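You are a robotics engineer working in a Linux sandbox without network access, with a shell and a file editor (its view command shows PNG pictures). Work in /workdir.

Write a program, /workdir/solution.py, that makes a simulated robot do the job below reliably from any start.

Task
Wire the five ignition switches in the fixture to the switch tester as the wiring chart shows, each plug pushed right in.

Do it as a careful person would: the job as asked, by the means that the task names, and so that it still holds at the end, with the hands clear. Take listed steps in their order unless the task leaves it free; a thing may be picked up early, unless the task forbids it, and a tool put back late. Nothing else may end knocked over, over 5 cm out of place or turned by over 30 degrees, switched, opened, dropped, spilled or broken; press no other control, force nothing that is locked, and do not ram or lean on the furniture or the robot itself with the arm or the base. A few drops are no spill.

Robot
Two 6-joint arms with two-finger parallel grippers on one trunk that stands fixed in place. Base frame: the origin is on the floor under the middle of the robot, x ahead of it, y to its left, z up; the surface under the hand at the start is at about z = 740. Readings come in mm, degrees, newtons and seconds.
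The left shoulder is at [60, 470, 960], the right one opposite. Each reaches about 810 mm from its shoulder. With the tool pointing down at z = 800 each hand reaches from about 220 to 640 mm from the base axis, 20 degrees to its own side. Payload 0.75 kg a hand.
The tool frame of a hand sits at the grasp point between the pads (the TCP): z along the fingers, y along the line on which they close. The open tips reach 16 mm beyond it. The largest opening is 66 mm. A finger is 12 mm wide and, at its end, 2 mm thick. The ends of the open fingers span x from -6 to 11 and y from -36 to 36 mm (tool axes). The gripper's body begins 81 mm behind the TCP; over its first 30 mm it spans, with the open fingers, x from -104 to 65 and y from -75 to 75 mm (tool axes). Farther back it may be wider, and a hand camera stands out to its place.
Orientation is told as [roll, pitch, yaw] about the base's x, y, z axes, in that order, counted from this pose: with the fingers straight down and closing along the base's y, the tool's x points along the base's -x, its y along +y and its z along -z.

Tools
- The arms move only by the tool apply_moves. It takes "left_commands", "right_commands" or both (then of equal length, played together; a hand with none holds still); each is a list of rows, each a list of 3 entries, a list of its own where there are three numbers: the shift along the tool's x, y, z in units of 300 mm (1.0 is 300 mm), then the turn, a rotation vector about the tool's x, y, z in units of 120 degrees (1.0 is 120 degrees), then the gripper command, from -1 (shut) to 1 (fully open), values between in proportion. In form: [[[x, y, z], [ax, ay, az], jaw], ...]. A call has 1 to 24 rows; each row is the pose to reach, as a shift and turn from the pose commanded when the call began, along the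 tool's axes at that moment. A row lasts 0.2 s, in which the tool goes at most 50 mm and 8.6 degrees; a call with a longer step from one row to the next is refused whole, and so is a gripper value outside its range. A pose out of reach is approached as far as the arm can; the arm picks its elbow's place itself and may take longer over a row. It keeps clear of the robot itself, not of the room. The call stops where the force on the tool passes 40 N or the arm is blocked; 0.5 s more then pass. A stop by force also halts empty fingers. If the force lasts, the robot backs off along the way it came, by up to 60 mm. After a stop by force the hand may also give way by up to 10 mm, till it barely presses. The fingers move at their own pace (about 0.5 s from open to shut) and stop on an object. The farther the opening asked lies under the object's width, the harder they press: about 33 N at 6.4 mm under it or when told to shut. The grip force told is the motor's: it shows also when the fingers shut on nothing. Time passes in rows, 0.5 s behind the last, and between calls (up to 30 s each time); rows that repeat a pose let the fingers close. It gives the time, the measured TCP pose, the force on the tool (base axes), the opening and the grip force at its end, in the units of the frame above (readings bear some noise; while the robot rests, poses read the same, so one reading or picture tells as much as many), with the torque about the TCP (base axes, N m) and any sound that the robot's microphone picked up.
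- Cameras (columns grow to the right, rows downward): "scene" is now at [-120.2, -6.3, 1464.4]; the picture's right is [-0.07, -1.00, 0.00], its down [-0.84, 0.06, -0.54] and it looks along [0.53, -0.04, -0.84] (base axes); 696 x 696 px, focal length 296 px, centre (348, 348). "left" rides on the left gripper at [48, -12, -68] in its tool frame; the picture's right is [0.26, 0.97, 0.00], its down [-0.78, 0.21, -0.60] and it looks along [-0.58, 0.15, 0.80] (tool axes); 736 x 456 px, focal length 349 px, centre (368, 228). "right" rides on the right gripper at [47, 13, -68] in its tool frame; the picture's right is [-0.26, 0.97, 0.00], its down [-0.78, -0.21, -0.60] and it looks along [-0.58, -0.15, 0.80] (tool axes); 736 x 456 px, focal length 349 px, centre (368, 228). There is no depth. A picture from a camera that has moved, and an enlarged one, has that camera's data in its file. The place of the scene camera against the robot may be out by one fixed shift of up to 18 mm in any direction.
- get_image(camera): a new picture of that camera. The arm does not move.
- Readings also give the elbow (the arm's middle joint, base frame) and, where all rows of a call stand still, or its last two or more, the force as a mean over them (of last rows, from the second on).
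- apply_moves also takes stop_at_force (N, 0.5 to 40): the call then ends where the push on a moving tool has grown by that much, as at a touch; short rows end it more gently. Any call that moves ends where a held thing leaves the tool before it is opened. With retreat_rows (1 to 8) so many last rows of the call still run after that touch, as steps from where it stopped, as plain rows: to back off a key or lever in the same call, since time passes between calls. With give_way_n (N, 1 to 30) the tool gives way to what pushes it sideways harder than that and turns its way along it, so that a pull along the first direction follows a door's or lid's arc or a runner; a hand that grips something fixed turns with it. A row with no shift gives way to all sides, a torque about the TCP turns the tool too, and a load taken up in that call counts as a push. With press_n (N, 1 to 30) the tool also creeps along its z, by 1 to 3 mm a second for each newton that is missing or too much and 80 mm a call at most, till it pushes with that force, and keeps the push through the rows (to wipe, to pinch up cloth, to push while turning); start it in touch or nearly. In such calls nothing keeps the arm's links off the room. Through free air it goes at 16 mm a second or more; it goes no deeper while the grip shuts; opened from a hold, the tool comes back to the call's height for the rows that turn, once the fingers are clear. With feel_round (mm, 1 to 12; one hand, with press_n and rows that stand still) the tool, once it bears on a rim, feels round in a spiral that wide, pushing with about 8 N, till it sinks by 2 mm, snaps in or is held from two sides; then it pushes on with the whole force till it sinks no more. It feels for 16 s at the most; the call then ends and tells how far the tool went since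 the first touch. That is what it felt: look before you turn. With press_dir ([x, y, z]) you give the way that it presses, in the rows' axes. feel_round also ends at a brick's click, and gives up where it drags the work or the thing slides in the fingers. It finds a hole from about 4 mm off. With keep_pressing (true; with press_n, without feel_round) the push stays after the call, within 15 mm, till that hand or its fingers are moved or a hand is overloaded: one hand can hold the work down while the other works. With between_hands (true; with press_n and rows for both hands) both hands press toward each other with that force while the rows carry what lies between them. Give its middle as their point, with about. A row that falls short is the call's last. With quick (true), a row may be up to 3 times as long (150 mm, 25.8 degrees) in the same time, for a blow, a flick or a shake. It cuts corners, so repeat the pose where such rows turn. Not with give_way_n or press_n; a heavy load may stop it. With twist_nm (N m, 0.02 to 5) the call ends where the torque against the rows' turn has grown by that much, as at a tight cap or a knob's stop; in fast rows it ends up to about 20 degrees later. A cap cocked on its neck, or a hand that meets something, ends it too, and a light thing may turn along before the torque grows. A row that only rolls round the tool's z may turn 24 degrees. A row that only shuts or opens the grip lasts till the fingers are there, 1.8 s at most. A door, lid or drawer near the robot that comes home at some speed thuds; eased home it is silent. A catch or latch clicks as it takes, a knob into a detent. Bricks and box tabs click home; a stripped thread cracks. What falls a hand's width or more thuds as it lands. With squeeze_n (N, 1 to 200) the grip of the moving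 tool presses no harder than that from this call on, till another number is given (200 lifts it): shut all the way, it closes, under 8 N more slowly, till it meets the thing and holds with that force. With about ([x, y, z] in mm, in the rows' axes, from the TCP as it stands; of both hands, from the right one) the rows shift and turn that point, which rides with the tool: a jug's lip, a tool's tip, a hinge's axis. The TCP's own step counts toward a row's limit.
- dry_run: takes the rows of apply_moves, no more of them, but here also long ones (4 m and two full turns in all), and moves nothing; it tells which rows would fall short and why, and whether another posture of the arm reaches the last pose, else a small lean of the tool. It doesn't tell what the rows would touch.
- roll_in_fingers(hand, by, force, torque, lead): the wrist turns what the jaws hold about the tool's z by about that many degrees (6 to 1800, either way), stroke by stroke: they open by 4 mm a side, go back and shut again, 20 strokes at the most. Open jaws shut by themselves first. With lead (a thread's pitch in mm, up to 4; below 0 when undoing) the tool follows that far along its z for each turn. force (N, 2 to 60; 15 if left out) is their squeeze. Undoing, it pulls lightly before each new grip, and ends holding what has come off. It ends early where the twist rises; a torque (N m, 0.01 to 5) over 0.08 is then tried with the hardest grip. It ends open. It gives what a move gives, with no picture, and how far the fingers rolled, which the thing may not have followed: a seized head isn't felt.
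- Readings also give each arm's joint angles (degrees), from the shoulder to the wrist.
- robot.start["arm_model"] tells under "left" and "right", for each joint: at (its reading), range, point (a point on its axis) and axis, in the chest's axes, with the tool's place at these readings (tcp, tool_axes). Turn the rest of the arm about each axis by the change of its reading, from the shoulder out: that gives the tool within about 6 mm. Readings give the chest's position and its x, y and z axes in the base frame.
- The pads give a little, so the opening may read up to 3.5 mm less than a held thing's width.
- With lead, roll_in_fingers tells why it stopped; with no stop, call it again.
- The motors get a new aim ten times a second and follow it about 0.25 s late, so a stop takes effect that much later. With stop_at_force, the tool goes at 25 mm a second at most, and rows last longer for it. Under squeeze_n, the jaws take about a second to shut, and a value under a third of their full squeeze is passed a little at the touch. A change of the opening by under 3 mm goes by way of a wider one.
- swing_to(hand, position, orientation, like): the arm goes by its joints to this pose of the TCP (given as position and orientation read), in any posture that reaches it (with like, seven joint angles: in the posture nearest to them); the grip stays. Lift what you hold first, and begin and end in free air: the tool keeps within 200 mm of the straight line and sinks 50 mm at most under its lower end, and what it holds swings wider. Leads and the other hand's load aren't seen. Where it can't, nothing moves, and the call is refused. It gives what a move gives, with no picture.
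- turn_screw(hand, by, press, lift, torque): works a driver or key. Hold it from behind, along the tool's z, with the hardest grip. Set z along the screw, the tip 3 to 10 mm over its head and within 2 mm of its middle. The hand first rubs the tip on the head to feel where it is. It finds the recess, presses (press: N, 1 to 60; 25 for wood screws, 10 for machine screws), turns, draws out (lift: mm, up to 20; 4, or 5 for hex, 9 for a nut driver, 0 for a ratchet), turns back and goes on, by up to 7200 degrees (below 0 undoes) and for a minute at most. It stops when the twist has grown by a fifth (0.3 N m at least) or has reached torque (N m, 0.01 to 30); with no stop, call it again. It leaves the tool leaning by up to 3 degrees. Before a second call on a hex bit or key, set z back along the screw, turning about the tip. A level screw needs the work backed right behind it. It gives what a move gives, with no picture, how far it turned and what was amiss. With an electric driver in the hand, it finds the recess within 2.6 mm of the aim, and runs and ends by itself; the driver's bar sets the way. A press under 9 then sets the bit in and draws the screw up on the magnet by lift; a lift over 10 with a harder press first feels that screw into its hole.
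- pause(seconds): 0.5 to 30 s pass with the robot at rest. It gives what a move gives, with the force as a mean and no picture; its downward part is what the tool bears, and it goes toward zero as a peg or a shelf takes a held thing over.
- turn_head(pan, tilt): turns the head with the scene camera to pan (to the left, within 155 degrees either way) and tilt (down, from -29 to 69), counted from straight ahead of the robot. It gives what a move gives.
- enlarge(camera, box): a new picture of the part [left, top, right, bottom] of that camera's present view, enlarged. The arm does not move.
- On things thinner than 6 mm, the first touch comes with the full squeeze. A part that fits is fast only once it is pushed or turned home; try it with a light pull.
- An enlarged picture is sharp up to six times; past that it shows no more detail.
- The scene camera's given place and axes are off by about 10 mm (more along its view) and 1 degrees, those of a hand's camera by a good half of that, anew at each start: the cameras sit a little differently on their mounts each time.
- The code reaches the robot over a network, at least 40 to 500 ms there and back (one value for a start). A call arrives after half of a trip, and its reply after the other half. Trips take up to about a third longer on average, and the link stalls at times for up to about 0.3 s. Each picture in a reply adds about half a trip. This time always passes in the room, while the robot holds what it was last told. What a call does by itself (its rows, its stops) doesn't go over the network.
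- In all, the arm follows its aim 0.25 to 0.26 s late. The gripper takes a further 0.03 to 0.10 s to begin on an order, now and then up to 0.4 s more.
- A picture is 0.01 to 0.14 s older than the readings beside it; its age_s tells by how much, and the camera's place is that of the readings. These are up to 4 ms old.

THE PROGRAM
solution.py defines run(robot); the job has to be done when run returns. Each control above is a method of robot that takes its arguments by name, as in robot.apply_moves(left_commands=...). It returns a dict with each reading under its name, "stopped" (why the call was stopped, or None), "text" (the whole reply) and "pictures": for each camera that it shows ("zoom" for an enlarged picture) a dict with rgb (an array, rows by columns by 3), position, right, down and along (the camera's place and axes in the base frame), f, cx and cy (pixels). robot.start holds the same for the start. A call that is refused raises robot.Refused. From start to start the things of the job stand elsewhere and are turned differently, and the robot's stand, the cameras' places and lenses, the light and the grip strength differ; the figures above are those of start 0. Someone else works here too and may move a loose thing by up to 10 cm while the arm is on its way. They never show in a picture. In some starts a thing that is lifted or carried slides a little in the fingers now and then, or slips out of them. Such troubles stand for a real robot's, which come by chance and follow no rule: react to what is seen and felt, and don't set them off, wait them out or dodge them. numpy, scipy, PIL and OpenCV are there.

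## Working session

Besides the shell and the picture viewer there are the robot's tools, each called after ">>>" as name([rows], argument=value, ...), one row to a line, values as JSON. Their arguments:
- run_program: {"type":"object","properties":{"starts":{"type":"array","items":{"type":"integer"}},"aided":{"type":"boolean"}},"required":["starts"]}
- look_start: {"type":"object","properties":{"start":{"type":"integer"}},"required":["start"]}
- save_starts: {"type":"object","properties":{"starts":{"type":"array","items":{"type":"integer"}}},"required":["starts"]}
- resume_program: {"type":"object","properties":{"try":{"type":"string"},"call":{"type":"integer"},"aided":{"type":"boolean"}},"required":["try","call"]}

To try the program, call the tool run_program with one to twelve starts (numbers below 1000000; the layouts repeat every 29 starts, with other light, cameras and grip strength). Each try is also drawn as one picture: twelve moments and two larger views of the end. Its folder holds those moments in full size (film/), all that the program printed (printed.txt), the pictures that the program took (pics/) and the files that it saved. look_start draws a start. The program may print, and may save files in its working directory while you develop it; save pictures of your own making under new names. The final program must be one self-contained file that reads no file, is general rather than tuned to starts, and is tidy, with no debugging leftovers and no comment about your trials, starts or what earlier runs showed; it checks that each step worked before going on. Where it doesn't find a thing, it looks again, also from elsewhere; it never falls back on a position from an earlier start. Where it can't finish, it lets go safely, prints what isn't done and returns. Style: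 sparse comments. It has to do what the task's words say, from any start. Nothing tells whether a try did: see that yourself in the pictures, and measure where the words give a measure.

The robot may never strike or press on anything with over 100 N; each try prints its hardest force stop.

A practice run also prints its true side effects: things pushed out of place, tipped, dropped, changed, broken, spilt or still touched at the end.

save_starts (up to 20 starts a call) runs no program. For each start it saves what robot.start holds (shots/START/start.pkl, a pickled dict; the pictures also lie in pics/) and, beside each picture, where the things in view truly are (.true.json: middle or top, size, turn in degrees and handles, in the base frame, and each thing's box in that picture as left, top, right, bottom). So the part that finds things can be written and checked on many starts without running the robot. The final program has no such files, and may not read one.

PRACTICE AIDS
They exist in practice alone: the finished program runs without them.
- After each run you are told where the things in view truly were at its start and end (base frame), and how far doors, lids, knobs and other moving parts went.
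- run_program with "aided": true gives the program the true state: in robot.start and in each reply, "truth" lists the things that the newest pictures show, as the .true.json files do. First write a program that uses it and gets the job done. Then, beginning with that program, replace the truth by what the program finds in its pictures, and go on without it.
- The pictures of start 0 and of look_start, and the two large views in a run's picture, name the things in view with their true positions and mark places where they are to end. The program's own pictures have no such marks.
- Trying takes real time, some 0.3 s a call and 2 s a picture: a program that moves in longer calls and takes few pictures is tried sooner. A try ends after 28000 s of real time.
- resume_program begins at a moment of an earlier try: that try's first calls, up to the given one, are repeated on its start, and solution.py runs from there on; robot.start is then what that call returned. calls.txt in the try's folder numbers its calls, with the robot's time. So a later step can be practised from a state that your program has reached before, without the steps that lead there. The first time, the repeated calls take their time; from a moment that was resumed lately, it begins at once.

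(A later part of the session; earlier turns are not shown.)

>>> run_program(starts=[11,12,2], aided=true)

```text
start 11: the program ran to its end; ended at 30 s after 16 calls; force stops 0; side effects: none; picture: runs/006_start11/film.png
truly, at the start (base frame, mm): red lead middle [358.0, -113.0, 743.0]; red plug middle [333.0, 157.0, 746.0], turned -66.0 degrees; red plug middle [387.0, -383.0, 746.0], turned -27.0 degrees; yellow lead middle [445.0, -107.0, 743.0]; yellow plug middle [437.0, 165.0, 746.0], turned -13.0 degrees; yellow plug middle [457.0, -378.0, 746.0], turned 125.0 degrees; green lead middle [332.0, -181.0, 744.0]; green plug middle [368.0, 88.0, 747.0], turned -102.0 degrees; green plug middle [310.0, -451.0, 746.0], turned 87.0 degrees; blue lead middle [454.0, 23.0, 743.0]; blue plug middle [434.0, 294.0, 746.0], turned 86.0 degrees; blue plug middle [468.0, -248.0, 746.0], turned 97.0 degrees; white lead middle [289.0, -31.0, 743.0]; white plug middle [301.0, 241.0, 746.0], turned -146.0 degrees; white plug middle [278.0, -302.0, 746.0], turned -52.0 degrees; switch tester middle [538.0, -180.0, 797.0], turned -90.0 degrees
truly, at the end (base frame, mm): red lead middle [358.0, -113.0, 743.0]; red plug middle [333.0, 157.0, 746.0], turned -66.0 degrees; red plug middle [387.0, -383.0, 746.0], turned -27.0 degrees; yellow lead middle [445.0, -107.0, 743.0]; yellow plug middle [437.0, 165.0, 746.0], turned -13.0 degrees; yellow plug middle [457.0, -378.0, 746.0], turned 125.0 degrees; green lead middle [332.0, -181.0, 744.0]; green plug middle [368.0, 88.0, 747.0], turned -102.0 degrees; green plug middle [310.0, -451.0, 746.0], turned 87.0 degrees; blue lead middle [454.0, 23.0, 743.0]; blue plug middle [434.0, 294.0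, 746.0], turned 86.0 degrees; blue plug middle [468.0, -248.0, 746.0], turned 97.0 degrees; white lead middle [289.0, -31.0, 743.0]; white plug middle [301.0, 241.0, 746.0], turned -146.0 degrees; white plug middle [278.0, -302.0, 746.0], turned -52.0 degrees; dial hub middle [333.0, -550.0, 745.0], turned -90.0 degrees
True
True
{'red': (0, 1), 'yellow': (1, 0), 'green': (2, 3), 'blue': (3, 4), 'white': (4, 2)}
[455.9 143.8 780. ] 4.60294722240954 [-2.4 10.   3.4] [ 3.   3.6 -0.7]
[ 481.4 -180.2  780. ] 0.40003108046697805 [ 2.9 -8.8  4.4] [-3.1  2.7  0.2]
[-1.6 11.2  0.8] [-0.6  0.2  0.3]
red 1.0 [320.5 155.  746.5] 88 [-12.5  -2.    0.5]
red 1.0 [ 377.  -385.5  746.5] -84 [-10.   -2.5   0.5]
yellow 1.0 [424.  165.  746.5] 92 [-13.    0.    0.5]
yellow 1.0 [ 447.  -379.   746.5] -88 [-10.   -1.    0.5]
green 1.0 [355.5  86.5 746.5] 76 [-12.5  -1.5  -0.5]
green 1.0 [ 301.  -454.   746.5] -96 [-9.  -3.   0.5]
blue 1.0 [419.5 293.5 746.5] 92 [-14.5  -0.5   0.5]
blue 1.0 [ 456.  -249.5  746.5] -88 [-12.   -1.5   0.5]
blue 0.75 [ 513.5 -587.5  746.5] 160 [  45.5 -339.5    0.5]
white 0.97 [288.5 240.  746.5] 84 [-12.5  -1.    0.5]
white 0.96 [ 269.  -306.   746.5] -88 [-9.  -4.   0.5]
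white 0.56 [ 483.  -573.5  746.5] -160 [ 205.  -271.5    0.5]
white 0.49 [ 488.5 -636.   746.5] 116 [ 210.5 -334.     0.5]
white 0.48 [ 510.5 -566.5  746.5] 4 [ 232.5 -264.5    0.5]

start 12: the program ran to its end; ended at 19 s after 14 calls; force stops 0; side effects: none; picture: runs/006_start12/film.png
truly, at the start (base frame, mm): red lead middle [403.0, -129.0, 743.0]; red plug middle [438.0, 139.0, 748.0], turned 165.0 degrees; red plug middle [396.0, -401.0, 746.0], turned 19.0 degrees; yellow lead middle [432.0, -43.0, 743.0]; yellow plug middle [415.0, 228.0, 746.0], turned -63.0 degrees; yellow plug middle [448.0, -314.0, 746.0], turned -125.0 degrees; green lead middle [265.0, -92.0, 743.0]; green plug middle [252.0, 180.0, 746.0], turned -142.0 degrees; green plug middle [279.0, -363.0, 746.0], turned -67.0 degrees; blue lead middle [380.0, 62.0, 744.0]; blue plug middle [415.0, 331.0, 746.0], turned 14.0 degrees; blue plug middle [350.0, -207.0, 747.0], turned -95.0 degrees; white lead middle [345.0, -64.0, 744.0]; white plug middle [304.0, 199.0, 746.0], turned -175.0 degrees; white plug middle [420.0, -325.0, 747.0], turned -76.0 degrees; switch fixture middle [505.0, 143.0, 797.0], turned -85.0 degrees
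truly, at the end (base frame, mm): red lead middle [403.0, -129.0, 743.0]; red plug middle [396.0, -401.0, 746.0], turned 19.0 degrees; yellow lead middle [432.0, -43.0, 743.0]; yellow plug middle [415.0, 228.0, 746.0], turned -63.0 degrees; yellow plug middle [448.0, -314.0, 746.0], turned -125.0 degrees; green lead middle [265.0, -92.0, 743.0]; green plug middle [252.0, 180.0, 746.0], turned -142.0 degrees; green plug middle [279.0, -363.0, 746.0], turned -67.0 degrees; blue lead middle [380.0, 62.0, 744.0]; blue plug middle [415.0, 331.0, 746.0], turned 14.0 degrees; blue plug middle [350.0, -207.0, 747.0], turned -95.0 degrees; white lead middle [345.0, -64.0, 744.0]; white plug middle [304.0, 199.0, 746.0], turned -175.0 degrees; white plug middle [420.0, -325.0, 747.0], turned -76.0 degrees; switch fixture middle [505.0, 143.0, 797.0], turned -85.0 degrees; dial hub middle [333.0, -550.0, 745.0], turned -90.0 degrees
True
True
TROUBLE a hand camera did not find the sockets
{'red': (0, 1), 'yellow': (1, 0), 'green': (2, 3), 'blue': (3, 4), 'white': (4, 2)}
Traceback (most recent call last):
  File "solution.py", line 21, in run
    try: job(hooks.Spy(robot))
         ~~~^^^^^^^^^^^^^^^^^^
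  File "solution.py", line 12, in job
    for p in b.panels: print(p.frame[:3,3],heading(p.frame),p.error[0],angles(p.error[1]))
                                                            ^^^^^^^
AttributeError: 'Panel' object has no attribute 'error'

start 2: the program ran to its end; ended at 18 s after 14 calls; force stops 0; side effects: none; picture: runs/006_start2/film.png
truly, at the start (base frame, mm): red lead middle [338.0, -113.0, 743.0]; red plug middle [308.0, 157.0, 746.0], turned -98.0 degrees; red plug middle [367.0, -383.0, 746.0], turned -25.0 degrees; yellow lead middle [465.0, -134.0, 744.0]; yellow plug middle [403.0, 128.0, 747.0], turned -68.0 degrees; yellow plug middle [510.0, -401.0, 746.0], turned -171.0 degrees; green lead middle [263.0, -148.0, 743.0]; green plug middle [275.0, 124.0, 746.0], turned -147.0 degrees; green plug middle [252.0, -419.0, 746.0], turned -72.0 degrees; blue lead middle [427.0, 53.0, 744.0]; blue plug middle [464.0, 320.0, 746.0], turned -40.0 degrees; blue plug middle [410.0, -211.0, 746.0], turned -161.0 degrees; white lead middle [420.0, -46.0, 743.0]; white plug middle [447.0, 221.0, 746.0], turned -25.0 degrees; white plug middle [380.0, -312.0, 746.0], turned -98.0 degrees; switch fixture middle [538.0, 140.0, 797.0], turned -90.0 degrees
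truly, at the end (base frame, mm): red lead middle [338.0, -113.0, 743.0]; red plug middle [308.0, 157.0, 746.0], turned -98.0 degrees; red plug middle [367.0, -383.0, 746.0], turned -25.0 degrees; yellow lead middle [465.0, -134.0, 744.0]; yellow plug middle [403.0, 128.0, 747.0], turned -68.0 degrees; yellow plug middle [510.0, -401.0, 746.0], turned -171.0 degrees; green lead middle [263.0, -148.0, 743.0]; green plug middle [275.0, 124.0, 746.0], turned -147.0 degrees; green plug middle [252.0, -419.0, 746.0], turned -72.0 degrees; blue lead middle [427.0, 53.0, 744.0]; blue plug middle [464.0, 320.0, 746.0], turned -40.0 degrees; blue plug middle [410.0, -211.0, 746.0], turned -161.0 degrees; white lead middle [420.0, -46.0, 743.0]; white plug middle [447.0, 221.0, 746.0], turned -25.0 degrees; white plug middle [380.0, -312.0, 746.0], turned -98.0 degrees; switch fixture middle [538.0, 140.0, 797.0], turned -90.0 degrees
True
True
TROUBLE a hand camera did not find the sockets
{'red': (0, 1), 'yellow': (1, 0), 'green': (2, 3), 'blue': (3, 4), 'white': (4, 2)}
Traceback (most recent call last):
  File "solution.py", line 21, in run
    try: job(hooks.Spy(robot))
         ~~~^^^^^^^^^^^^^^^^^^
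  File "solution.py", line 12, in job
    for p in b.panels: print(p.frame[:3,3],heading(p.frame),p.error[0],angles(p.error[1]))
                                                            ^^^^^^^
AttributeError: 'Panel' object has no attribute 'error'
```

```bash
cd /workdir && ls dev dev/parts runs && cat solution.py && cat dev/build.sh && wc -l dev/parts/*
```

```text
dev:
__pycache__
build.sh
cam.py
f1.py
hooks.py
kin.py
main.py
mont.py
p1.py
parts
show.py
t1.py

dev/parts:
a_base.py
b_view.py
c_plug.py
d_panel.py
e_arm.py
f_survey.py

runs:
003_start0
004_start0
005_start29
006_start11
006_start12
006_start2
import sys; sys.path.insert(0,'/workdir/dev')
import hooks, traceback
from main import *
import main as M
def job(robot):
    arms=[Arm(robot,s) for s in ('left','right')]
    for a in arms: print(a.calibrate(robot.start['pictures'][a.side])); park(a)
    b=Bench(robot,arms)
    try: b.survey()
    except Trouble as e: print('TROUBLE',e)
    print(b.chart)
    for p in b.panels: print(p.frame[:3,3],heading(p.frame),p.error[0],angles(p.error[1]))
    print(b.correction[:3,3],angles(b.correction[:3,:3]))
    vs=b.overview(); T=robot.start['truth']
    for c in COLOURS:
        for v in vs:
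            for sc,fr in M.plugs_on_bench(v,c):
                t=np.array([x['centre'] for x in T if x['name']==c+' plug']); d=fr[:3,3]-t[norm(t-fr[:3,3],axis=1).argmin()]
                print(c,round(sc,2),fr[:3,3],round(heading(fr)),d)
def run(robot):
    try: job(hooks.Spy(robot))
    except Exception: traceback.print_exc(file=sys.stdout)
    hooks.save()
cd /workdir/dev; cat parts/*.py > main.py
   82 dev/parts/a_base.py
  159 dev/parts/b_view.py
  108 dev/parts/c_plug.py
  179 dev/parts/d_panel.py
  183 dev/parts/e_arm.py
  118 dev/parts/f_survey.py
  829 total
```

```bash
cd /workdir && cat dev/parts/a_base.py dev/parts/b_view.py dev/parts/c_plug.py
```

```text
"""Wires the five switches to the tester as the chart shows, one plug at a time."""
import itertools

import cv2
import numpy as np
from numpy.linalg import inv, norm
from scipy import ndimage
from scipy.optimize import least_squares, linear_sum_assignment
from scipy.spatial.transform import Rotation

TABLE = 740.0
X, Y, Z = np.eye(3)
DOWN = np.diag([-1.0, 1.0, -1.0])

# Plug frame: origin in the middle of the body, x toward the pin, z up.
BODY = np.array([13.0, 6.5, 6.5])
ROUNDING = 1.2
PIN_TIP = 23.0
LYING = TABLE + BODY[2]

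# Panel frame: origin at the middle socket, x into the box, y to the left, z up.
SOCKET_Z = 780.0
SOCKETS = np.array([[0.0, y, 0.0] for y in (100, 50, 0, -50, -100)])
RING, DISC, DISC_OFFSET = 3.6, 8.97, np.array([0.26, 0.0, 1.9])

# log(red/green) and log(blue/green), relative to the bench top.
COLOURS = {"red": (1.15, 0.03), "yellow": (0.33, -1.3), "green": (-0.7, -0.42),
           "blue": (-0.35, 0.7), "white": (0.13, 0.11)}


class Trouble(Exception):
    """A step did not work out and has to be tried afresh."""


# ---------------------------------------------------------------- geometry

def turn(degrees):
    return Rotation.from_rotvec(np.asarray(degrees, float), degrees=True).as_matrix()


def angles(rotation):
    return Rotation.from_matrix(rotation).as_rotvec(degrees=True)


def pose(point=(0, 0, 0), rotation=np.eye(3)):
    result = np.eye(4)
    result[:3, :3], result[:3, 3] = rotation, point
    return result


def place(frame, points):
    return np.asarray(points, float) @ frame[:3, :3].T + frame[:3, 3]


def shifted(frame, shift):
    return pose(shift) @ frame


def heading(frame):
    return np.degrees(np.arctan2(frame[1, 0], frame[0, 0]))


def unit(vectors):
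    return vectors / np.maximum(norm(vectors, axis=-1, keepdims=True), 1e-9)


def ramp(value, low, high):
    return np.clip((value - low) / (high - low), 0, 1)


def grid(*axes):
    return np.stack(np.meshgrid(*axes, indexing="ij"), -1).reshape(-1, len(axes)).astype(float)


def in_fingers(points, gap, slack):
    """Tells which points of the tool frame lie in one of the tapered fingers."""
    up = 16 - points[..., 2]
    side = np.abs(points[..., 1]) - gap / 2
    return ((up > -slack) & (side > 0) & (side < 2.5 + 0.43 * np.clip(up, 0, 48) + slack)
            & (points[..., 0] > -1.4 - 0.36 * up - slack) & (points[..., 0] < 8.3 + 0.25 * up + slack))


# ---------------------------------------------------------------- pictures

def camera_pose(picture):
    axes = np.array([picture[key] for key in ("right", "down", "along")]).T
    return pose(picture["position"], Rotation.from_matrix(axes).as_matrix())


def log_chroma(rgb):
    logs = np.log(cv2.GaussianBlur(rgb, (0, 0), 0.8) + 4)
    return logs[..., [0, 2]] - logs[..., [1]]


def bench_tint(picture):
    """The commonest greenish colour in a picture, which serves as white balance."""
    rgb = picture["rgb"].astype(np.float32)
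    chroma = log_chroma(rgb)[rgb[..., 1] > 70]
    counts = np.histogram2d(*chroma.T, bins=60, range=[[-0.3, 0.0]] * 2)[0]
    peak = ndimage.gaussian_filter(counts, 3, mode="constant").argmax()
    return np.array(np.unravel_index(peak, counts.shape)) / 200 - 0.2975


class View:
    """A picture with its camera's pose: in the room, or in the tool frame for a hand camera."""

    def __init__(self, picture, camera, tint, gap=None):
        self.rgb = picture["rgb"].astype(np.float32)
        self.grey = self.rgb.mean(2)
        self.f, self.centre = picture["f"], np.array([picture["cx"], picture["cy"]])
        self.camera, self.tint, self.gap = camera, tint, gap
        self.maps = {}

    @property
    def eye(self):
        return self.camera[:3, 3]

    def project(self, points):
        local = (np.asarray(points, float) - self.eye) @ self.camera[:3, :3]
        return self.centre + self.f * local[..., :2] / np.maximum(local[..., 2:], 1.0)

    def on_level(self, pixels, height):
        flat = (np.asarray(pixels, float) - self.centre) / self.f
        rays = np.concatenate([flat, np.ones_like(flat[..., :1])], -1) @ self.camera[:3, :3].T
        return self.eye + rays * (height - self.eye[2]) / rays[..., 2:]

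    def scale(self, point):
        """Pixels per mm at a point."""
        return self.f / max((point - self.eye) @ self.camera[:3, 2], 1.0)

    def sees(self, points, slack=1.0):
        pixels = self.project(points)
        seen = np.all((pixels > 3) & (pixels < np.array(self.grey.shape[::-1]) - 3), -1)
        if self.gap is not None:
            rays = points - self.eye
            reach = np.minimum(norm(rays, axis=-1, keepdims=True) - 1.5, 125)
            for part in np.linspace(0.15, 1, 44):
                seen &= ~in_fingers(self.eye + unit(rays) * reach * part, self.gap, slack)
        return seen

    def likeness(self, colour):
        """For each pixel, from 0 to 1, how much it looks like a lead of that colour."""
        if colour not in self.maps:
            chroma = log_chroma(self.rgb) - self.tint.astype(np.float32)
            wanted = np.array(COLOURS[colour], np.float32)
            if colour == "white":
                like = ramp(norm(chroma - wanted, axis=2), 0.12, 0.05) * ramp(self.grey, 50, 75)
            else:
                along = chroma @ unit(wanted)
                across = np.abs(chroma @ unit(wanted[::-1] * np.float32([1, -1])))
                like = (ramp(along / norm(wanted), 0.3, 0.55) * ramp(across - 0.3 * along, 0.1, 0)
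                        * ramp(self.rgb.max(2), 15, 30))
            self.maps[colour] = like.astype(np.float32)
        return self.maps[colour]


def sample(image, pixels, order=1):
    where = [pixels[..., 1] - 0.5, pixels[..., 0] - 0.5]
    return ndimage.map_coordinates(image, where, order=order, mode="nearest")


def peaks(response, offsets):
    """The place and the height of each row's peak; a peak at a row's end has no height."""
    rows = np.arange(len(response))
    best = response.argmax(1)
    inner = np.clip(best, 1, response.shape[1] - 2)
    a, b, c = (response[rows, inner + k] for k in (-1, 0, 1))
    fraction = np.clip(0.5 * (a - c) / np.minimum(a - 2 * b + c, -1e-9), -0.5, 0.5)
    return offsets[inner] + fraction * (offsets[1] - offsets[0]), np.where(best == inner, b, 0.0)


def fit_edges(view, start, prior, spread, measure, widths, pivot=np.zeros(3)):
    """Moves a model till its edges lie on those of the picture.

    measure(pose, width) gives model points, the edge pixels found for them, their normals and
    their tolerances in pixels. Returns the pose and which of the last points agree with it.
    """
    def posed(x):
        return prior @ pose(pivot + x[:3], turn(x[3:])) @ pose(-pivot)

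    offset = pose(-pivot) @ inv(prior) @ start @ pose(pivot)
    x = np.r_[offset[:3, 3], angles(offset[:3, :3])]
    stiffness = 1 / np.square(np.asarray(spread, float))
    for width in widths:
        points, pixels, normals, tolerance = measure(posed(x), width)

        def misfit(x):
            return ((view.project(place(posed(x), points)) - pixels) * normals).sum(1) / tolerance

        for _ in range(6):
            error = misfit(x)
            slope = np.array([(misfit(x + step) - error) / 0.01 for step in np.eye(6) * 0.01]).T
            weighted = slope.T / (1 + (error / max(1.0, 2.5 * width)) ** 2)
            x = x - np.linalg.solve(weighted @ slope + np.diag(stiffness), weighted @ error + stiffness * x)
    return posed(x), points[np.abs(misfit(x)) < 2]


def image_normals(view, points, along, outward):
    """Unit normals, in the picture, of edges that run along given ways through given points."""
    pixels = view.project(points)
    normals = unit(view.project(points + 0.01 * along) - pixels)[:, ::-1] * [1, -1]
    side = ((view.project(points + 0.01 * outward) - pixels) * normals).sum(1)
    return pixels, normals * np.sign(side)[:, None]


def find_fingers(view, gap):
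    """Where the open fingers seem to be in the tool frame, or None."""
    points, along, outward = [], [], []
    for side in (-1, 1):
        front, back = np.array([[-1.38, side * (gap / 2 - 0.1), 15.85], [8.34, side * (gap / 2 - 0.1), 15.85]])
        for start, run in ((front, [-10.8, side * 3.0, -30]), (front, back - front),
                           (back + side * 2.47 * Y, [3.6, side * 7.74, -18])):
            for part in np.linspace(0.12, 0.88, 12):
                points.append(start + part * np.array(run))
                along.append(run)
                outward.append(points[-1] - [3, side * (gap / 2 + 1.5), 6])
    points, along, outward = map(np.array, (points, along, outward))
    bright = cv2.GaussianBlur(view.rgb.max(2), (0, 0), 0.6) + 30

    steps = np.arange(-14, 14.1)
    shifts = grid(steps, steps, steps[::2]) @ view.camera[:3, :3].T
    normals = 3 * image_normals(view, points, along, outward)[1]
    pixels = view.project(points + shifts[:, None])
    soft = np.log(cv2.GaussianBlur(bright, (0, 0), 1.5))
    contrast = np.minimum(sample(soft, pixels + normals, 0) - sample(soft, pixels - normals, 0), 0.6)

    def measure(frame, width):
        pixels, normals = image_normals(view, place(frame, points), along, outward)
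        offsets = np.linspace(-1, 1, 49) * (width * 4 + 2)
        profile = sample(bright, pixels[:, None] + offsets[:, None] * normals[:, None])
        step = offsets[1] - offsets[0]
        found, height = peaks(ndimage.gaussian_filter1d(profile, 0.8 / step, order=1, mode="nearest"), offsets)
        good = height / step > 4
        return points[good], (pixels + found[:, None] * normals)[good], normals[good], 0.4

    frame, agree = fit_edges(view, pose(shifts[contrast.mean(1).argmax()]), np.eye(4), [5] * 3 + [0.3] * 3,
                             measure, (2, 1, 0.4), view.eye)
    both = min((agree[:, 1] > 0).sum(), (agree[:, 1] < 0).sum())
    return frame if both >= 24 else None


# ---------------------------------------------------------------- plugs

CORNERS = grid((-1, 1), (-1, 1), (-1, 1)) * (BODY - ROUNDING)


def sleeve_radius(x):
    return np.interp(x, (-23.01, -23, -13), (2.4, 3.0, 4.0))


def in_plug(points, slack):
    x, radial = points[..., 0], norm(points[..., 1:], axis=-1)
    return (np.all(np.abs(points) < BODY + slack, -1) | ((x < 0) & (x > -45) & (radial < sleeve_radius(x) + slack))
            | ((x > 0) & (x < PIN_TIP + slack) & (radial < 2.9 + slack)))


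def plug_outline(eye, spacing):
    """Points, tangents and outward normals of a plug's coloured outline, seen from eye (plug frame)."""
    ahead = unit(-eye)
    right = unit(np.cross(ahead, [0.3, 0.9, 0.1]))
    rays = CORNERS - eye
    flat = np.c_[rays @ right, rays @ np.cross(ahead, right)] / (rays @ ahead)[:, None]
    hull = cv2.convexHull(flat.astype(np.float32) * 1000, returnPoints=False).ravel()
    points, along, outward = [], [], []
    for a, b in zip(CORNERS[hull], CORNERS[np.roll(hull, 1)]):
        normal = unit(np.cross(a - eye, b - eye))
        normal *= np.sign(normal @ a)
        count = max(2, int(norm(np.cross(b - a, ahead)) / spacing))
        for part in (np.arange(count) + 0.5) / count:
            points.append(a + part * (b - a) + ROUNDING * normal)
            along.append(b - a)
            outward.append(normal)
    for side in (-1, 1):
        normal = side * unit(np.cross(X, eye))
        for x in np.arange(-21.5, -13.5, spacing):
            points.append(x * X + sleeve_radius(x) * normal)
            along.append(X + 0.1 * normal)
            outward.append(normal)
    points, along, outward = map(np.array, (points, along, outward))
    beside = points + 1.2 * outward
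    rays = beside[:, None] + np.arange(-30, 30.0)[:, None] * unit(beside - eye)[:, None]
    rays[..., 0] = np.where(rays[..., 0] > BODY[0] + 1, 99, rays[..., 0])
    free = ~in_plug(rays, 0.0).any(1)
    return points[free], along[free], outward[free]


def search_plug(view, colour, frames, shifts):
    """The best of the given poses and shifts for a plug of that colour, and its score."""
    like = view.likeness(colour)
    best = (-1.0, frames[0])
    for frame in frames:
        edge, _, outward = plug_outline(place(inv(frame), view.eye), 2.0)
        tail = grid(np.arange(-29, -13, 3), [0], [0])
        inside = place(frame, np.r_[edge - 1.8 * outward, grid((-8, 0, 8), (-3, 3), [0]), tail, tail])
        outside = place(frame, np.r_[edge + 2.0 * outward])
        if view.gap is not None and len(shifts) < 400:
            inside, outside = (p[view.sees(p)] for p in (inside, outside))
        if min(len(inside), len(outside)) < 8:
            continue
        score = (sample(like, view.project(inside + shifts[:, None]), 0).mean(1)
                 - sample(like, view.project(outside + shifts[:, None]), 0).mean(1))
        if score.max() > best[0]:
            best = (score.max(), shifted(frame, shifts[score.argmax()]))
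    return best


def fit_plug(view, colour, start, prior, spread):
    """The plug's pose from its outline, and how many mm of that outline were found."""
    like = view.likeness(colour)
    scale = view.scale(start[:3, 3])
    spacing = 0.5

    def measure(frame, width):
        points, along, outward = plug_outline(place(inv(frame), view.eye), spacing)
        seen = view.sees(place(frame, points), 1.2)
        points, along, outward = points[seen], along[seen], outward[seen]
        pixels, normals = image_normals(view, place(frame, points), along @ frame[:3, :3].T, outward @ frame[:3, :3].T)
        offsets = np.arange(-(width * scale + 4), width * scale + 4, 0.5)
        line = pixels[:, None] + offsets[:, None] * normals[:, None]
        change = norm([ndimage.gaussian_filter1d(sample(view.rgb[..., k], line), 2, order=1, mode="nearest")
                       for k in range(3)], axis=0)
        span = max(2.0, 0.35 * scale) * normals[:, None]
        leaves = np.clip(sample(like, line - span) - sample(like, line + span), 0, 1)
        found, height = peaks(np.sqrt(change) * leaves, offsets)
        good = height > 0.45
        return points[good], (pixels + found[:, None] * normals)[good], normals[good], max(0.15 * scale, 0.4)

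    frame, agree = fit_edges(view, start, prior, spread, measure, (2.5, 1.5, 0.8, 0.4))
    return frame, len(agree) * spacing


def plugs_on_bench(view, colour):
    """All that looks like a lying plug of that colour in a view of the room: (score, pose), best first."""
    cells = grid(np.arange(170, 660, 1.5), np.arange(-640, 640, 1.5), [LYING])
    like = sample(view.likeness(colour), view.project(cells)) * view.sees(cells)
    like = like.reshape(len(np.unique(cells[:, 0])), -1)
    thick = ndimage.gaussian_filter(like, 3.5)
    blobs = (thick == ndimage.maximum_filter(thick, 13)) & (thick > 0.5) & (ndimage.uniform_filter(like, 31) < 0.6)
    shifts = grid(np.arange(-6, 6.1, 1.5), np.arange(-6, 6.1, 1.5), [0])
    found = []
    for centre in cells[blobs.ravel()][np.argsort(-thick[blobs])[:12]]:
        score, frame = search_plug(view, colour, [pose(centre, turn(a * Z)) for a in range(0, 360, 20)], shifts)
        frames = [frame @ pose(rotation=turn(a * Z)) for a in range(-12, 13, 4)]
        score, frame = search_plug(view, colour, frames, shifts / 3)
        if score > 0.45:
            found.append((score, frame))
    return sorted(found, key=lambda item: -item[0])
```

```bash
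cd /workdir && cat dev/parts/d_panel.py dev/parts/e_arm.py
```

```text
# ---------------------------------------------------------------- panels and chart

def face_points(left, top, width, height, per_mm):
    """A grid over a panel's face, as seen from the front."""
    rows, columns = np.mgrid[:int(height * per_mm), :int(width * per_mm)] / per_mm
    return np.dstack([np.full_like(rows, DISC_OFFSET[0]), left - columns, top - rows])


def detail(image):
    logs = np.log(image + 20)
    return np.tanh(8 * (cv2.GaussianBlur(logs, (0, 0), 1.0) - cv2.GaussianBlur(logs, (0, 0), 3.0)))


def find_rings(view):
    """Pixels of the light socket rings in a view of the room."""
    offsets = np.arange(-12, 13) / 2
    template = np.exp(-((np.hypot(*np.meshgrid(offsets, offsets)) - RING) / 0.6) ** 2).astype(np.float32)
    middle = view.on_level(np.array(view.grey.shape[::-1]) / 2, SOCKET_Z)
    points = face_points(200, 130, 400, 260, 2) + middle
    pixels = view.project(points)
    match = cv2.matchTemplate(sample(view.grey, pixels), template, cv2.TM_CCOEFF_NORMED)
    contrast = cv2.matchTemplate(sample(view.grey, pixels), template - template.mean(), cv2.TM_CCORR)
    hits = (match == ndimage.maximum_filter(match, 21)) & (match > 0.5) & (contrast > 200)
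    return pixels[12:-12, 12:-12][hits & view.sees(points[12:-12, 12:-12])]


def socket_rows(spots):
    """Poses of the rows of five evenly spaced spots that face the robot."""
    rows = []
    for a, b in itertools.permutations(spots, 2):
        if 185 < norm(a - b) < 215 and a[1] - b[1] > 160:
            misses = [norm(spots - (a + (b - a) * k / 4), axis=1).min() for k in (1, 2, 3)]
            frame = pose((a + b) / 2, turn(np.degrees(np.arctan2(b[0] - a[0], a[1] - b[1])) * Z))
            if sorted(misses)[1] < 4 and all(norm(frame[:3, 3] - row[:3, 3]) > 100 for row in rows):
                rows.append(frame)
    return rows


class Panel:
    """The front of the fixture or the tester: five sockets, each under its label."""

    def __init__(self, frame):
        self.frame = frame
        self.taken = set()
        around = np.radians(np.arange(0, 360, 10))
        self.spokes = np.c_[0 * around, np.cos(around), np.sin(around)]
        self.label_edges = np.zeros((0, 3)), np.zeros((0, 3))
        self.labels = self.template = self.light = None

    def learn(self, view, frame):
        """Takes the look of the face and the outlines of its labels from a clear view."""
        face = sample(view.grey, view.project(place(frame, face_points(125, 32, 250, 44, 2))))
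        self.template = detail(face)
        self.light = np.median(face[:40]) > 1.8 * np.median(face[64:68, 34:466][:, np.arange(432) % 100 < 6])
        self.labels, edges, normals = [], [], []
        for socket in SOCKETS:
            points = face_points(11, 32, 22, 19.5, 5) + socket
            patch = ndimage.gaussian_filter(sample(view.grey, view.project(place(frame, points))), 1.0)
            low, high = np.percentile(patch, (4, 96))
            self.light = np.median(patch) > (low + high) / 2
            ink = (patch > (low + high) / 2) != self.light
            self.labels.append(ink)
            down, right = np.gradient(patch)
            slope = np.hypot(down, right) + 1e-6
            rim = ink & ~ndimage.binary_erosion(ink) & view.sees(place(frame, points), 3.0)
            brighter = np.dstack([0 * slope, -right / slope, -down / slope])
            exact = points + brighter * (((low + high) / 2 - patch) / slope / 5).clip(-0.3, 0.3)[..., None]
            edges.append(exact[rim][::4])
            normals.append(brighter[rim][::4])
        self.label_edges = np.concatenate(edges), np.concatenate(normals)

    def search(self, view, frame, reach, hidden):
        """Slides the learnt face over the picture; returns the pose that matches best."""
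        points = face_points(125 + reach, 32 + reach, 250 + 2 * reach, 44 + 2 * reach, 2)
        coarse = place(frame, points[::4, ::4])
        seen = (view.sees(coarse, 2.0) & ~hidden(coarse)).astype(np.float32)
        seen = cv2.erode(cv2.resize(seen, points.shape[1::-1]), np.ones((5, 5)))
        template = self.template.copy()
        for index in self.taken:
            template[40:, 25 + 100 * index:75 + 100 * index] = 0
        centre = place(inv(frame), coarse[seen[::4, ::4] > 0.5]).mean(0) if seen.any() else np.zeros(3)
        best = (-np.inf, frame)
        for scale, roll in itertools.product(np.arange(-2.5, 2.6) * 0.035, np.arange(-6, 6.1, 2)):
            trial = shifted(frame, (place(frame, centre) - view.eye) * scale) @ pose(centre, turn(roll * X)) @ pose(-centre)
            pixels = (view.project(place(trial, points)) - 0.5).astype(np.float32)
            face = cv2.remap(view.grey, pixels, None, cv2.INTER_LINEAR, borderMode=cv2.BORDER_REPLICATE)
            match = cv2.matchTemplate(detail(face) * seen, template, cv2.TM_CCORR)
            _, score, _, (column, row) = cv2.minMaxLoc(match)
            if score > best[0]:
                best = (score, trial @ pose([0, reach - column / 2, reach - row / 2]))
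        return best[1]

    def fit(self, view, start, prior, spread, pivot=np.zeros(3), hidden=None, labels=True):
        """The face's pose from rings, discs and labels, and the model points that were found."""
        free = [socket for index, socket in enumerate(SOCKETS) if index not in self.taken]
        rings = [socket + RING * self.spokes for socket in free]
        discs = [socket + DISC_OFFSET + DISC * self.spokes for socket in free]
        edges, normals = self.label_edges if labels else (np.zeros((0, 3)), np.zeros((0, 3)))
        model = np.concatenate(rings + discs + [edges])
        outward = np.concatenate([self.spokes] * (2 * len(free)) + [normals])
        is_ring = np.arange(len(model)) < len(free) * len(self.spokes)

        def measure(frame, width):
            points, ways = place(frame, model), outward @ frame[:3, :3].T
            pixels, normals = image_normals(view, points, np.cross(frame[:3, 0], ways), ways)
            scale = view.f / norm(points - view.eye, axis=1).mean()
            offsets = np.arange(-(width * scale + 3), width * scale + 3, 0.4)
            profile = sample(view.grey, pixels[:, None] + offsets[:, None] * normals[:, None])
            blur = max(0.8, 0.2 * scale) / 0.4
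            step = ndimage.gaussian_filter1d(profile, blur, order=1, mode="nearest") * blur
            ridge = -ndimage.gaussian_filter1d(profile, blur, order=2, mode="nearest", truncate=6) * blur ** 2
            found, height = peaks(np.where(is_ring[:, None], ridge, step), offsets)
            good = (height > 2.0) & view.sees(points, 1.5)
            if hidden:
                good &= ~hidden(points)
            return model[good], (pixels + found[:, None] * normals)[good], normals[good], max(0.15 * scale, 0.35)

        return fit_edges(view, start, prior, spread, measure, (2.0, 1.2, 0.6, 0.35), pivot)


def glyph_shape(ink):
    rows, columns = np.nonzero(ink)
    ink = ink[rows.min():rows.max() + 1, columns.min():columns.max() + 1].astype(np.float32)
    shape = cv2.GaussianBlur(cv2.resize(ink, (20, 24), interpolation=cv2.INTER_AREA), (0, 0), 1.0).ravel()
    return unit(shape - shape.mean())


def read_chart(view, fixture, tester):
    """For each colour, its socket on the fixture and on the tester; None if the chart can't be read."""
    bars = {}
    for colour in COLOURS:
        if colour == "white":
            continue
        parts, count = ndimage.label(ndimage.binary_closing(view.likeness(colour) > 0.5, iterations=2))
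        for box, index in zip(ndimage.find_objects(parts), range(1, count + 1)):
            pixels = np.argwhere(parts[box] == index)[:, ::-1] + [box[1].start, box[0].start]
            length = np.ptp(pixels[:, 0])
            if length < 100 or not 0.02 < len(pixels) / length ** 2 < 0.1:
                continue
            line = np.polyfit(*pixels.T, 1)
            ends = np.array([[x, np.polyval(line, x)] for x in (pixels[:, 0].min(), pixels[:, 0].max())])
            if view.on_level(ends.mean(0), TABLE)[0] > tester.frame[0, 3] + 90:
                bars[colour] = ends
    if len(bars) < 4:
        return None

    # Straighten the chart: the bars become 200 px long and their rows 32 px apart.
    order = sorted(bars, key=lambda colour: bars[colour][0, 1])
    ends = np.array([bars[colour] for colour in order])
    gaps = np.diff(ends[:, :, 1].mean(1))
    rows = np.r_[0, np.cumsum(np.round(gaps / gaps.min()))].astype(int)
    goal = np.array([[[60, 64 + 32 * row], [260, 64 + 32 * row]] for row in rows], float)
    warp = cv2.findHomography(ends.reshape(-1, 2), goal.reshape(-1, 2) * 2)[0]
    chart = cv2.warpPerspective(view.grey, warp, (640, 480), borderMode=cv2.BORDER_REPLICATE)
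    ink = chart < 0.6 * ndimage.maximum_filter(ndimage.uniform_filter(chart, 5), 41)
    parts, count = ndimage.label(ink)
    glyphs = [{}, {}]
    for box, index in zip(ndimage.find_objects(parts), range(1, count + 1)):
        height, width = (side.stop - side.start for side in box)
        y, x = ((side.stop + side.start) / 4 for side in box)
        if 36 < height < 64 and 12 < width < 70 and (12 < x < 55 or 265 < x < 308):
            glyphs[int(x > 160)][int(round((y - 60) / 32))] = glyph_shape(parts[box] == index)
    rows = list(rows + 0)
    rows = [row + 0 for row in rows]
    lines = sorted(glyphs[0].keys() & glyphs[1].keys())
    spare = [row for row in lines if row not in rows]
    if len(lines) != 5 or len(spare) != 1:
        return None

    sockets = []
    for column, panel in zip(glyphs, (fixture, tester)):
        match = np.array([[column[row] @ glyph_shape(label) for label in panel.labels] for row in rows + spare])
        chosen = linear_sum_assignment(-match)[1]
        if match[range(5), chosen].min() < 0.5:
            return None
        sockets.append(chosen.tolist())
    return dict(zip(order + ["white"], zip(*sockets)))


# ---------------------------------------------------------------- arms

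JOINTS = [0, 1, 3, 4, 5, 6]
# A joint moves only once its command is this many degrees past the middle of its dead band.
FRICTION = np.array([0.28, 0.78, 0.3, 0.2, 0.2, 0.28])
SAG = np.array([0.0, -0.3, 0.0, 0.0, 0.0, 0.0])
OPEN = 66.0


class Arm:
    """One arm. Poses given to it are true poses in the room; the cameras tell how the readings differ."""

    def __init__(self, robot, side):
        self.robot, self.side = robot, side
        self.sign = 1 if side == "left" else -1
        start, model = robot.start, robot.start["arm_model"][side]
        chest = pose(start["chest position"], Rotation.from_matrix(np.array(start["chest axes"]).T).as_matrix())
        self.zero, self.range = np.array(model["at"])[JOINTS], np.array(model["range"])[JOINTS]
        self.axes = unit(np.array(model["axis"])[JOINTS]) @ chest[:3, :3].T
        self.pivots = place(chest, np.array(model["point"])[JOINTS])
        self.rest = chest @ pose(model["tcp"], Rotation.from_matrix(np.array(model["tool_axes"]).T).as_matrix())
        self.offset, self.twist = np.zeros(3), np.eye(3)
        self.opening = OPEN
        self.take_readings(start)
        self.slack = np.zeros(6)
        self.aim = self.joints.copy()
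        picture = start["pictures"][side]
        self.mount = inv(self.reading) @ camera_pose(picture)
        self.tint = bench_tint(picture)

    def forward(self, joints):
        """The tool's pose as it would be read, and the Jacobian (mm and degrees for each degree)."""
        frame, axes, pivots = np.eye(4), [], []
        for axis, pivot, angle in zip(self.axes, self.pivots, joints - self.zero):
            axes.append(frame[:3, :3] @ axis)
            pivots.append(place(frame, pivot))
            rotation = turn(axis * angle)
            frame = frame @ pose(pivot - rotation @ pivot, rotation)
        frame = frame @ self.rest
        return frame, np.r_[np.radians(np.cross(axes, frame[:3, 3] - np.array(pivots))).T, np.array(axes).T]

    def inverse(self, goal, joints):
        """Joint angles near the given ones for a pose as read; None where there are none."""
        weight = np.array([1, 1, 1, 3.0, 3, 3])
        for _ in range(40):
            frame, jacobian = self.forward(joints)
            error = np.r_[goal[:3, 3] - frame[:3, 3], angles(goal[:3, :3] @ frame[:3, :3].T)] * weight
            if norm(error) < 0.01:
                return joints
            jacobian = jacobian * weight[:, None]
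            step = np.linalg.solve(jacobian.T @ jacobian + 1e-3 * np.eye(6), jacobian.T @ error)
            joints = joints + step * min(1.0, 20 / np.abs(step).max())
        return None

    def solve(self, goal):
        """Joint angles for a true pose, with the elbow up and the wrist bent down; None if out of reach."""
        goal = self.as_read(goal)
        reach = goal[:3, 3] - 200 * goal[:3, 2] - self.pivots[1]
        waist = -self.sign * np.degrees(np.arctan2(reach[1], reach[0]))
        seed = np.array([waist, 30, 90, 0, 60, 0.0])
        seed[5] = -angles(self.forward(seed)[0][:3, :3].T @ goal[:3, :3]) @ self.rest[:3, :3].T @ -self.axes[5]
        joints = self.inverse(goal, seed)
        if joints is None:
            return None
        joints[5] = (joints[5] + 180) % 360 - 180
        return joints if joints[4] > 0 else None

    def room_to_spare(self, goal):
        """Degrees between a pose and the nearest joint limit or straight wrist or elbow."""
        joints = self.solve(goal)
        if joints is None:
            return -99.0
        return min((joints - self.range[:, 0]).min(), (self.range[:, 1] - joints).min(), joints[4] - 14, joints[2] - 20)

    def as_read(self, frame):
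        return pose(frame[:3, 3] - self.offset, self.twist.T @ frame[:3, :3])

    @property
    def tool(self):
        return pose(self.reading[:3, 3] + self.offset, self.twist @ self.reading[:3, :3])

    def locate(self, tool):
        """Takes note of where the tool truly is."""
        self.offset = tool[:3, 3] - self.reading[:3, 3]
        self.twist = tool[:3, :3] @ self.reading[:3, :3].T

    def take_readings(self, reply):
        side = self.side
        rotation = Rotation.from_euler("xyz", reply[side + "_orientation"], degrees=True).as_matrix() @ DOWN
        self.reading = pose(reply[side + "_position"], rotation)
        rounded = np.array(reply[side + "_joint angles"])[JOINTS]
        exact = self.inverse(self.reading, rounded)
        self.joints = rounded if exact is None else exact
        self.gap = reply[side + "_finger_gap"]
        self.force = np.array(reply[side + "_contact_force"])
        self.text = reply["text"]

    def play(self, aims, opening=None, **options):
        """Commands a series of joint aims. Opening is in mm; 0 grips."""
        self.opening = self.opening if opening is None else opening
        jaw = float(np.clip(2 * self.opening / OPEN - 1, -1, 1))
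        for first in range(0, len(aims), 24):
            part = aims[first:first + 24]
            back = inv(self.forward(self.aim)[0])
            steps = [back @ self.forward(aim)[0] for aim in part]
            rows = [[(step[:3, 3] / 300).tolist(), (angles(step[:3, :3]) / 120).tolist(), jaw] for step in steps]
            reply = self.robot.apply_moves(**{self.side + "_commands": rows}, **options)
            self.take_readings(reply)
            self.aim = part[-1]
            if reply["stopped"] or "out of reach" in reply["text"]:
                self.aim, self.slack = self.joints.copy(), np.zeros(6)
                raise Trouble(f"the {self.side} arm was stopped: {reply['stopped'] or 'out of reach'}")

    def aims_to(self, start, goal, pace):
        """Joint aims that take the TCP straight from one set of joint angles to another."""
        first, last = self.forward(start)[0], self.forward(goal)[0]
        count = int(np.ceil(max(norm(last[:3, 3] - first[:3, 3]) / pace, 0.01,
                                norm(angles(first[:3, :3].T @ last[:3, :3])) / 7.5, abs(goal[5] - start[5]) / 9)))
        while True:
            aims = []
            for part in np.arange(1, count + 1) / count:
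                blend = start + part * (goal - start)
                wanted = pose(first[:3, 3] + part * (last[:3, 3] - first[:3, 3]), self.forward(blend)[0][:3, :3])
                aim = self.inverse(wanted, blend)
                aims.append(blend if aim is None else aim)
            frames = [first] + [self.forward(aim)[0] for aim in aims]
            steps = [inv(a) @ b for a, b in zip(frames, frames[1:])]
            if all(norm(step[:3, 3]) < 48 and norm(angles(step[:3, :3])) < 8.2 for step in steps):
                return aims
            count += 1 + count // 8

    def move(self, *goals, opening=None, pace=35.0, hold=0):
        """Goes through true poses, leading each joint by what its friction will hold back."""
        began, aims, at, aim, slack = self.joints, [], self.joints, self.aim, self.slack
        for goal in goals:
            joints = self.solve(goal)
            if joints is None:
                raise Trouble(f"the {self.side} arm can't reach that far")
            way = joints - at
            slack = slack + (np.sign(way) - slack) * ramp(np.abs(way), 0.03, 0.15)
            began, at = at, joints
            aims += self.aims_to(aim, joints + SAG + slack * FRICTION, pace)
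            aim = aims[-1]
        self.play(aims + aims[-1:] * hold, opening)
        moved = self.joints - began
        slack = np.clip((self.aim - self.joints - SAG) / FRICTION, -1, 1)
        self.slack = slack + (np.sign(moved) - slack) * ramp(np.abs(moved), 0.15, 0.4)
        self.aim = self.joints + SAG + self.slack * FRICTION

    def settle(self, goal, point, tolerance, tries=3):
        """Corrects the pose till a point of the tool frame is where it should be. Returns what is left."""
        for attempt in range(tries + 1):
            error = place(self.tool, point) - place(goal, point)
            if np.all(np.abs(error) < tolerance) or attempt == tries:
                return error
            self.move(goal, pace=10.0)

    def set_opening(self, opening, rows=2):
        self.play([self.aim] * rows, opening)

    def look(self, around=None, half_height=0):
        """A picture from the hand; enlarged round a point of the tool frame if one is given."""
        if around is None:
            picture = self.robot.get_image(camera=self.side)["pictures"][self.side]
        else:
            whole = self.robot.start["pictures"][self.side]
            size = np.array(whole["rgb"].shape[1::-1])
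            local = place(inv(self.mount), around)
            half = size / size[1] * half_height
            middle = np.clip([whole["cx"], whole["cy"]] + whole["f"] * local[:2] / local[2], half, size - half)
            box = np.r_[middle - half, middle + half].round().astype(int).tolist()
            picture = self.robot.enlarge(camera=self.side, box=box)["pictures"]["zoom"]
        return View(picture, self.mount, self.tint, self.gap)

    def calibrate(self, picture=None):
        """Finds how the camera sits on its mount from where the open fingers show."""
        view = self.look() if picture is None else View(picture, self.mount, self.tint)
        fingers = find_fingers(view, OPEN)
        if fingers is not None:
            self.mount = inv(fingers) @ self.mount
        return fingers is not None
```

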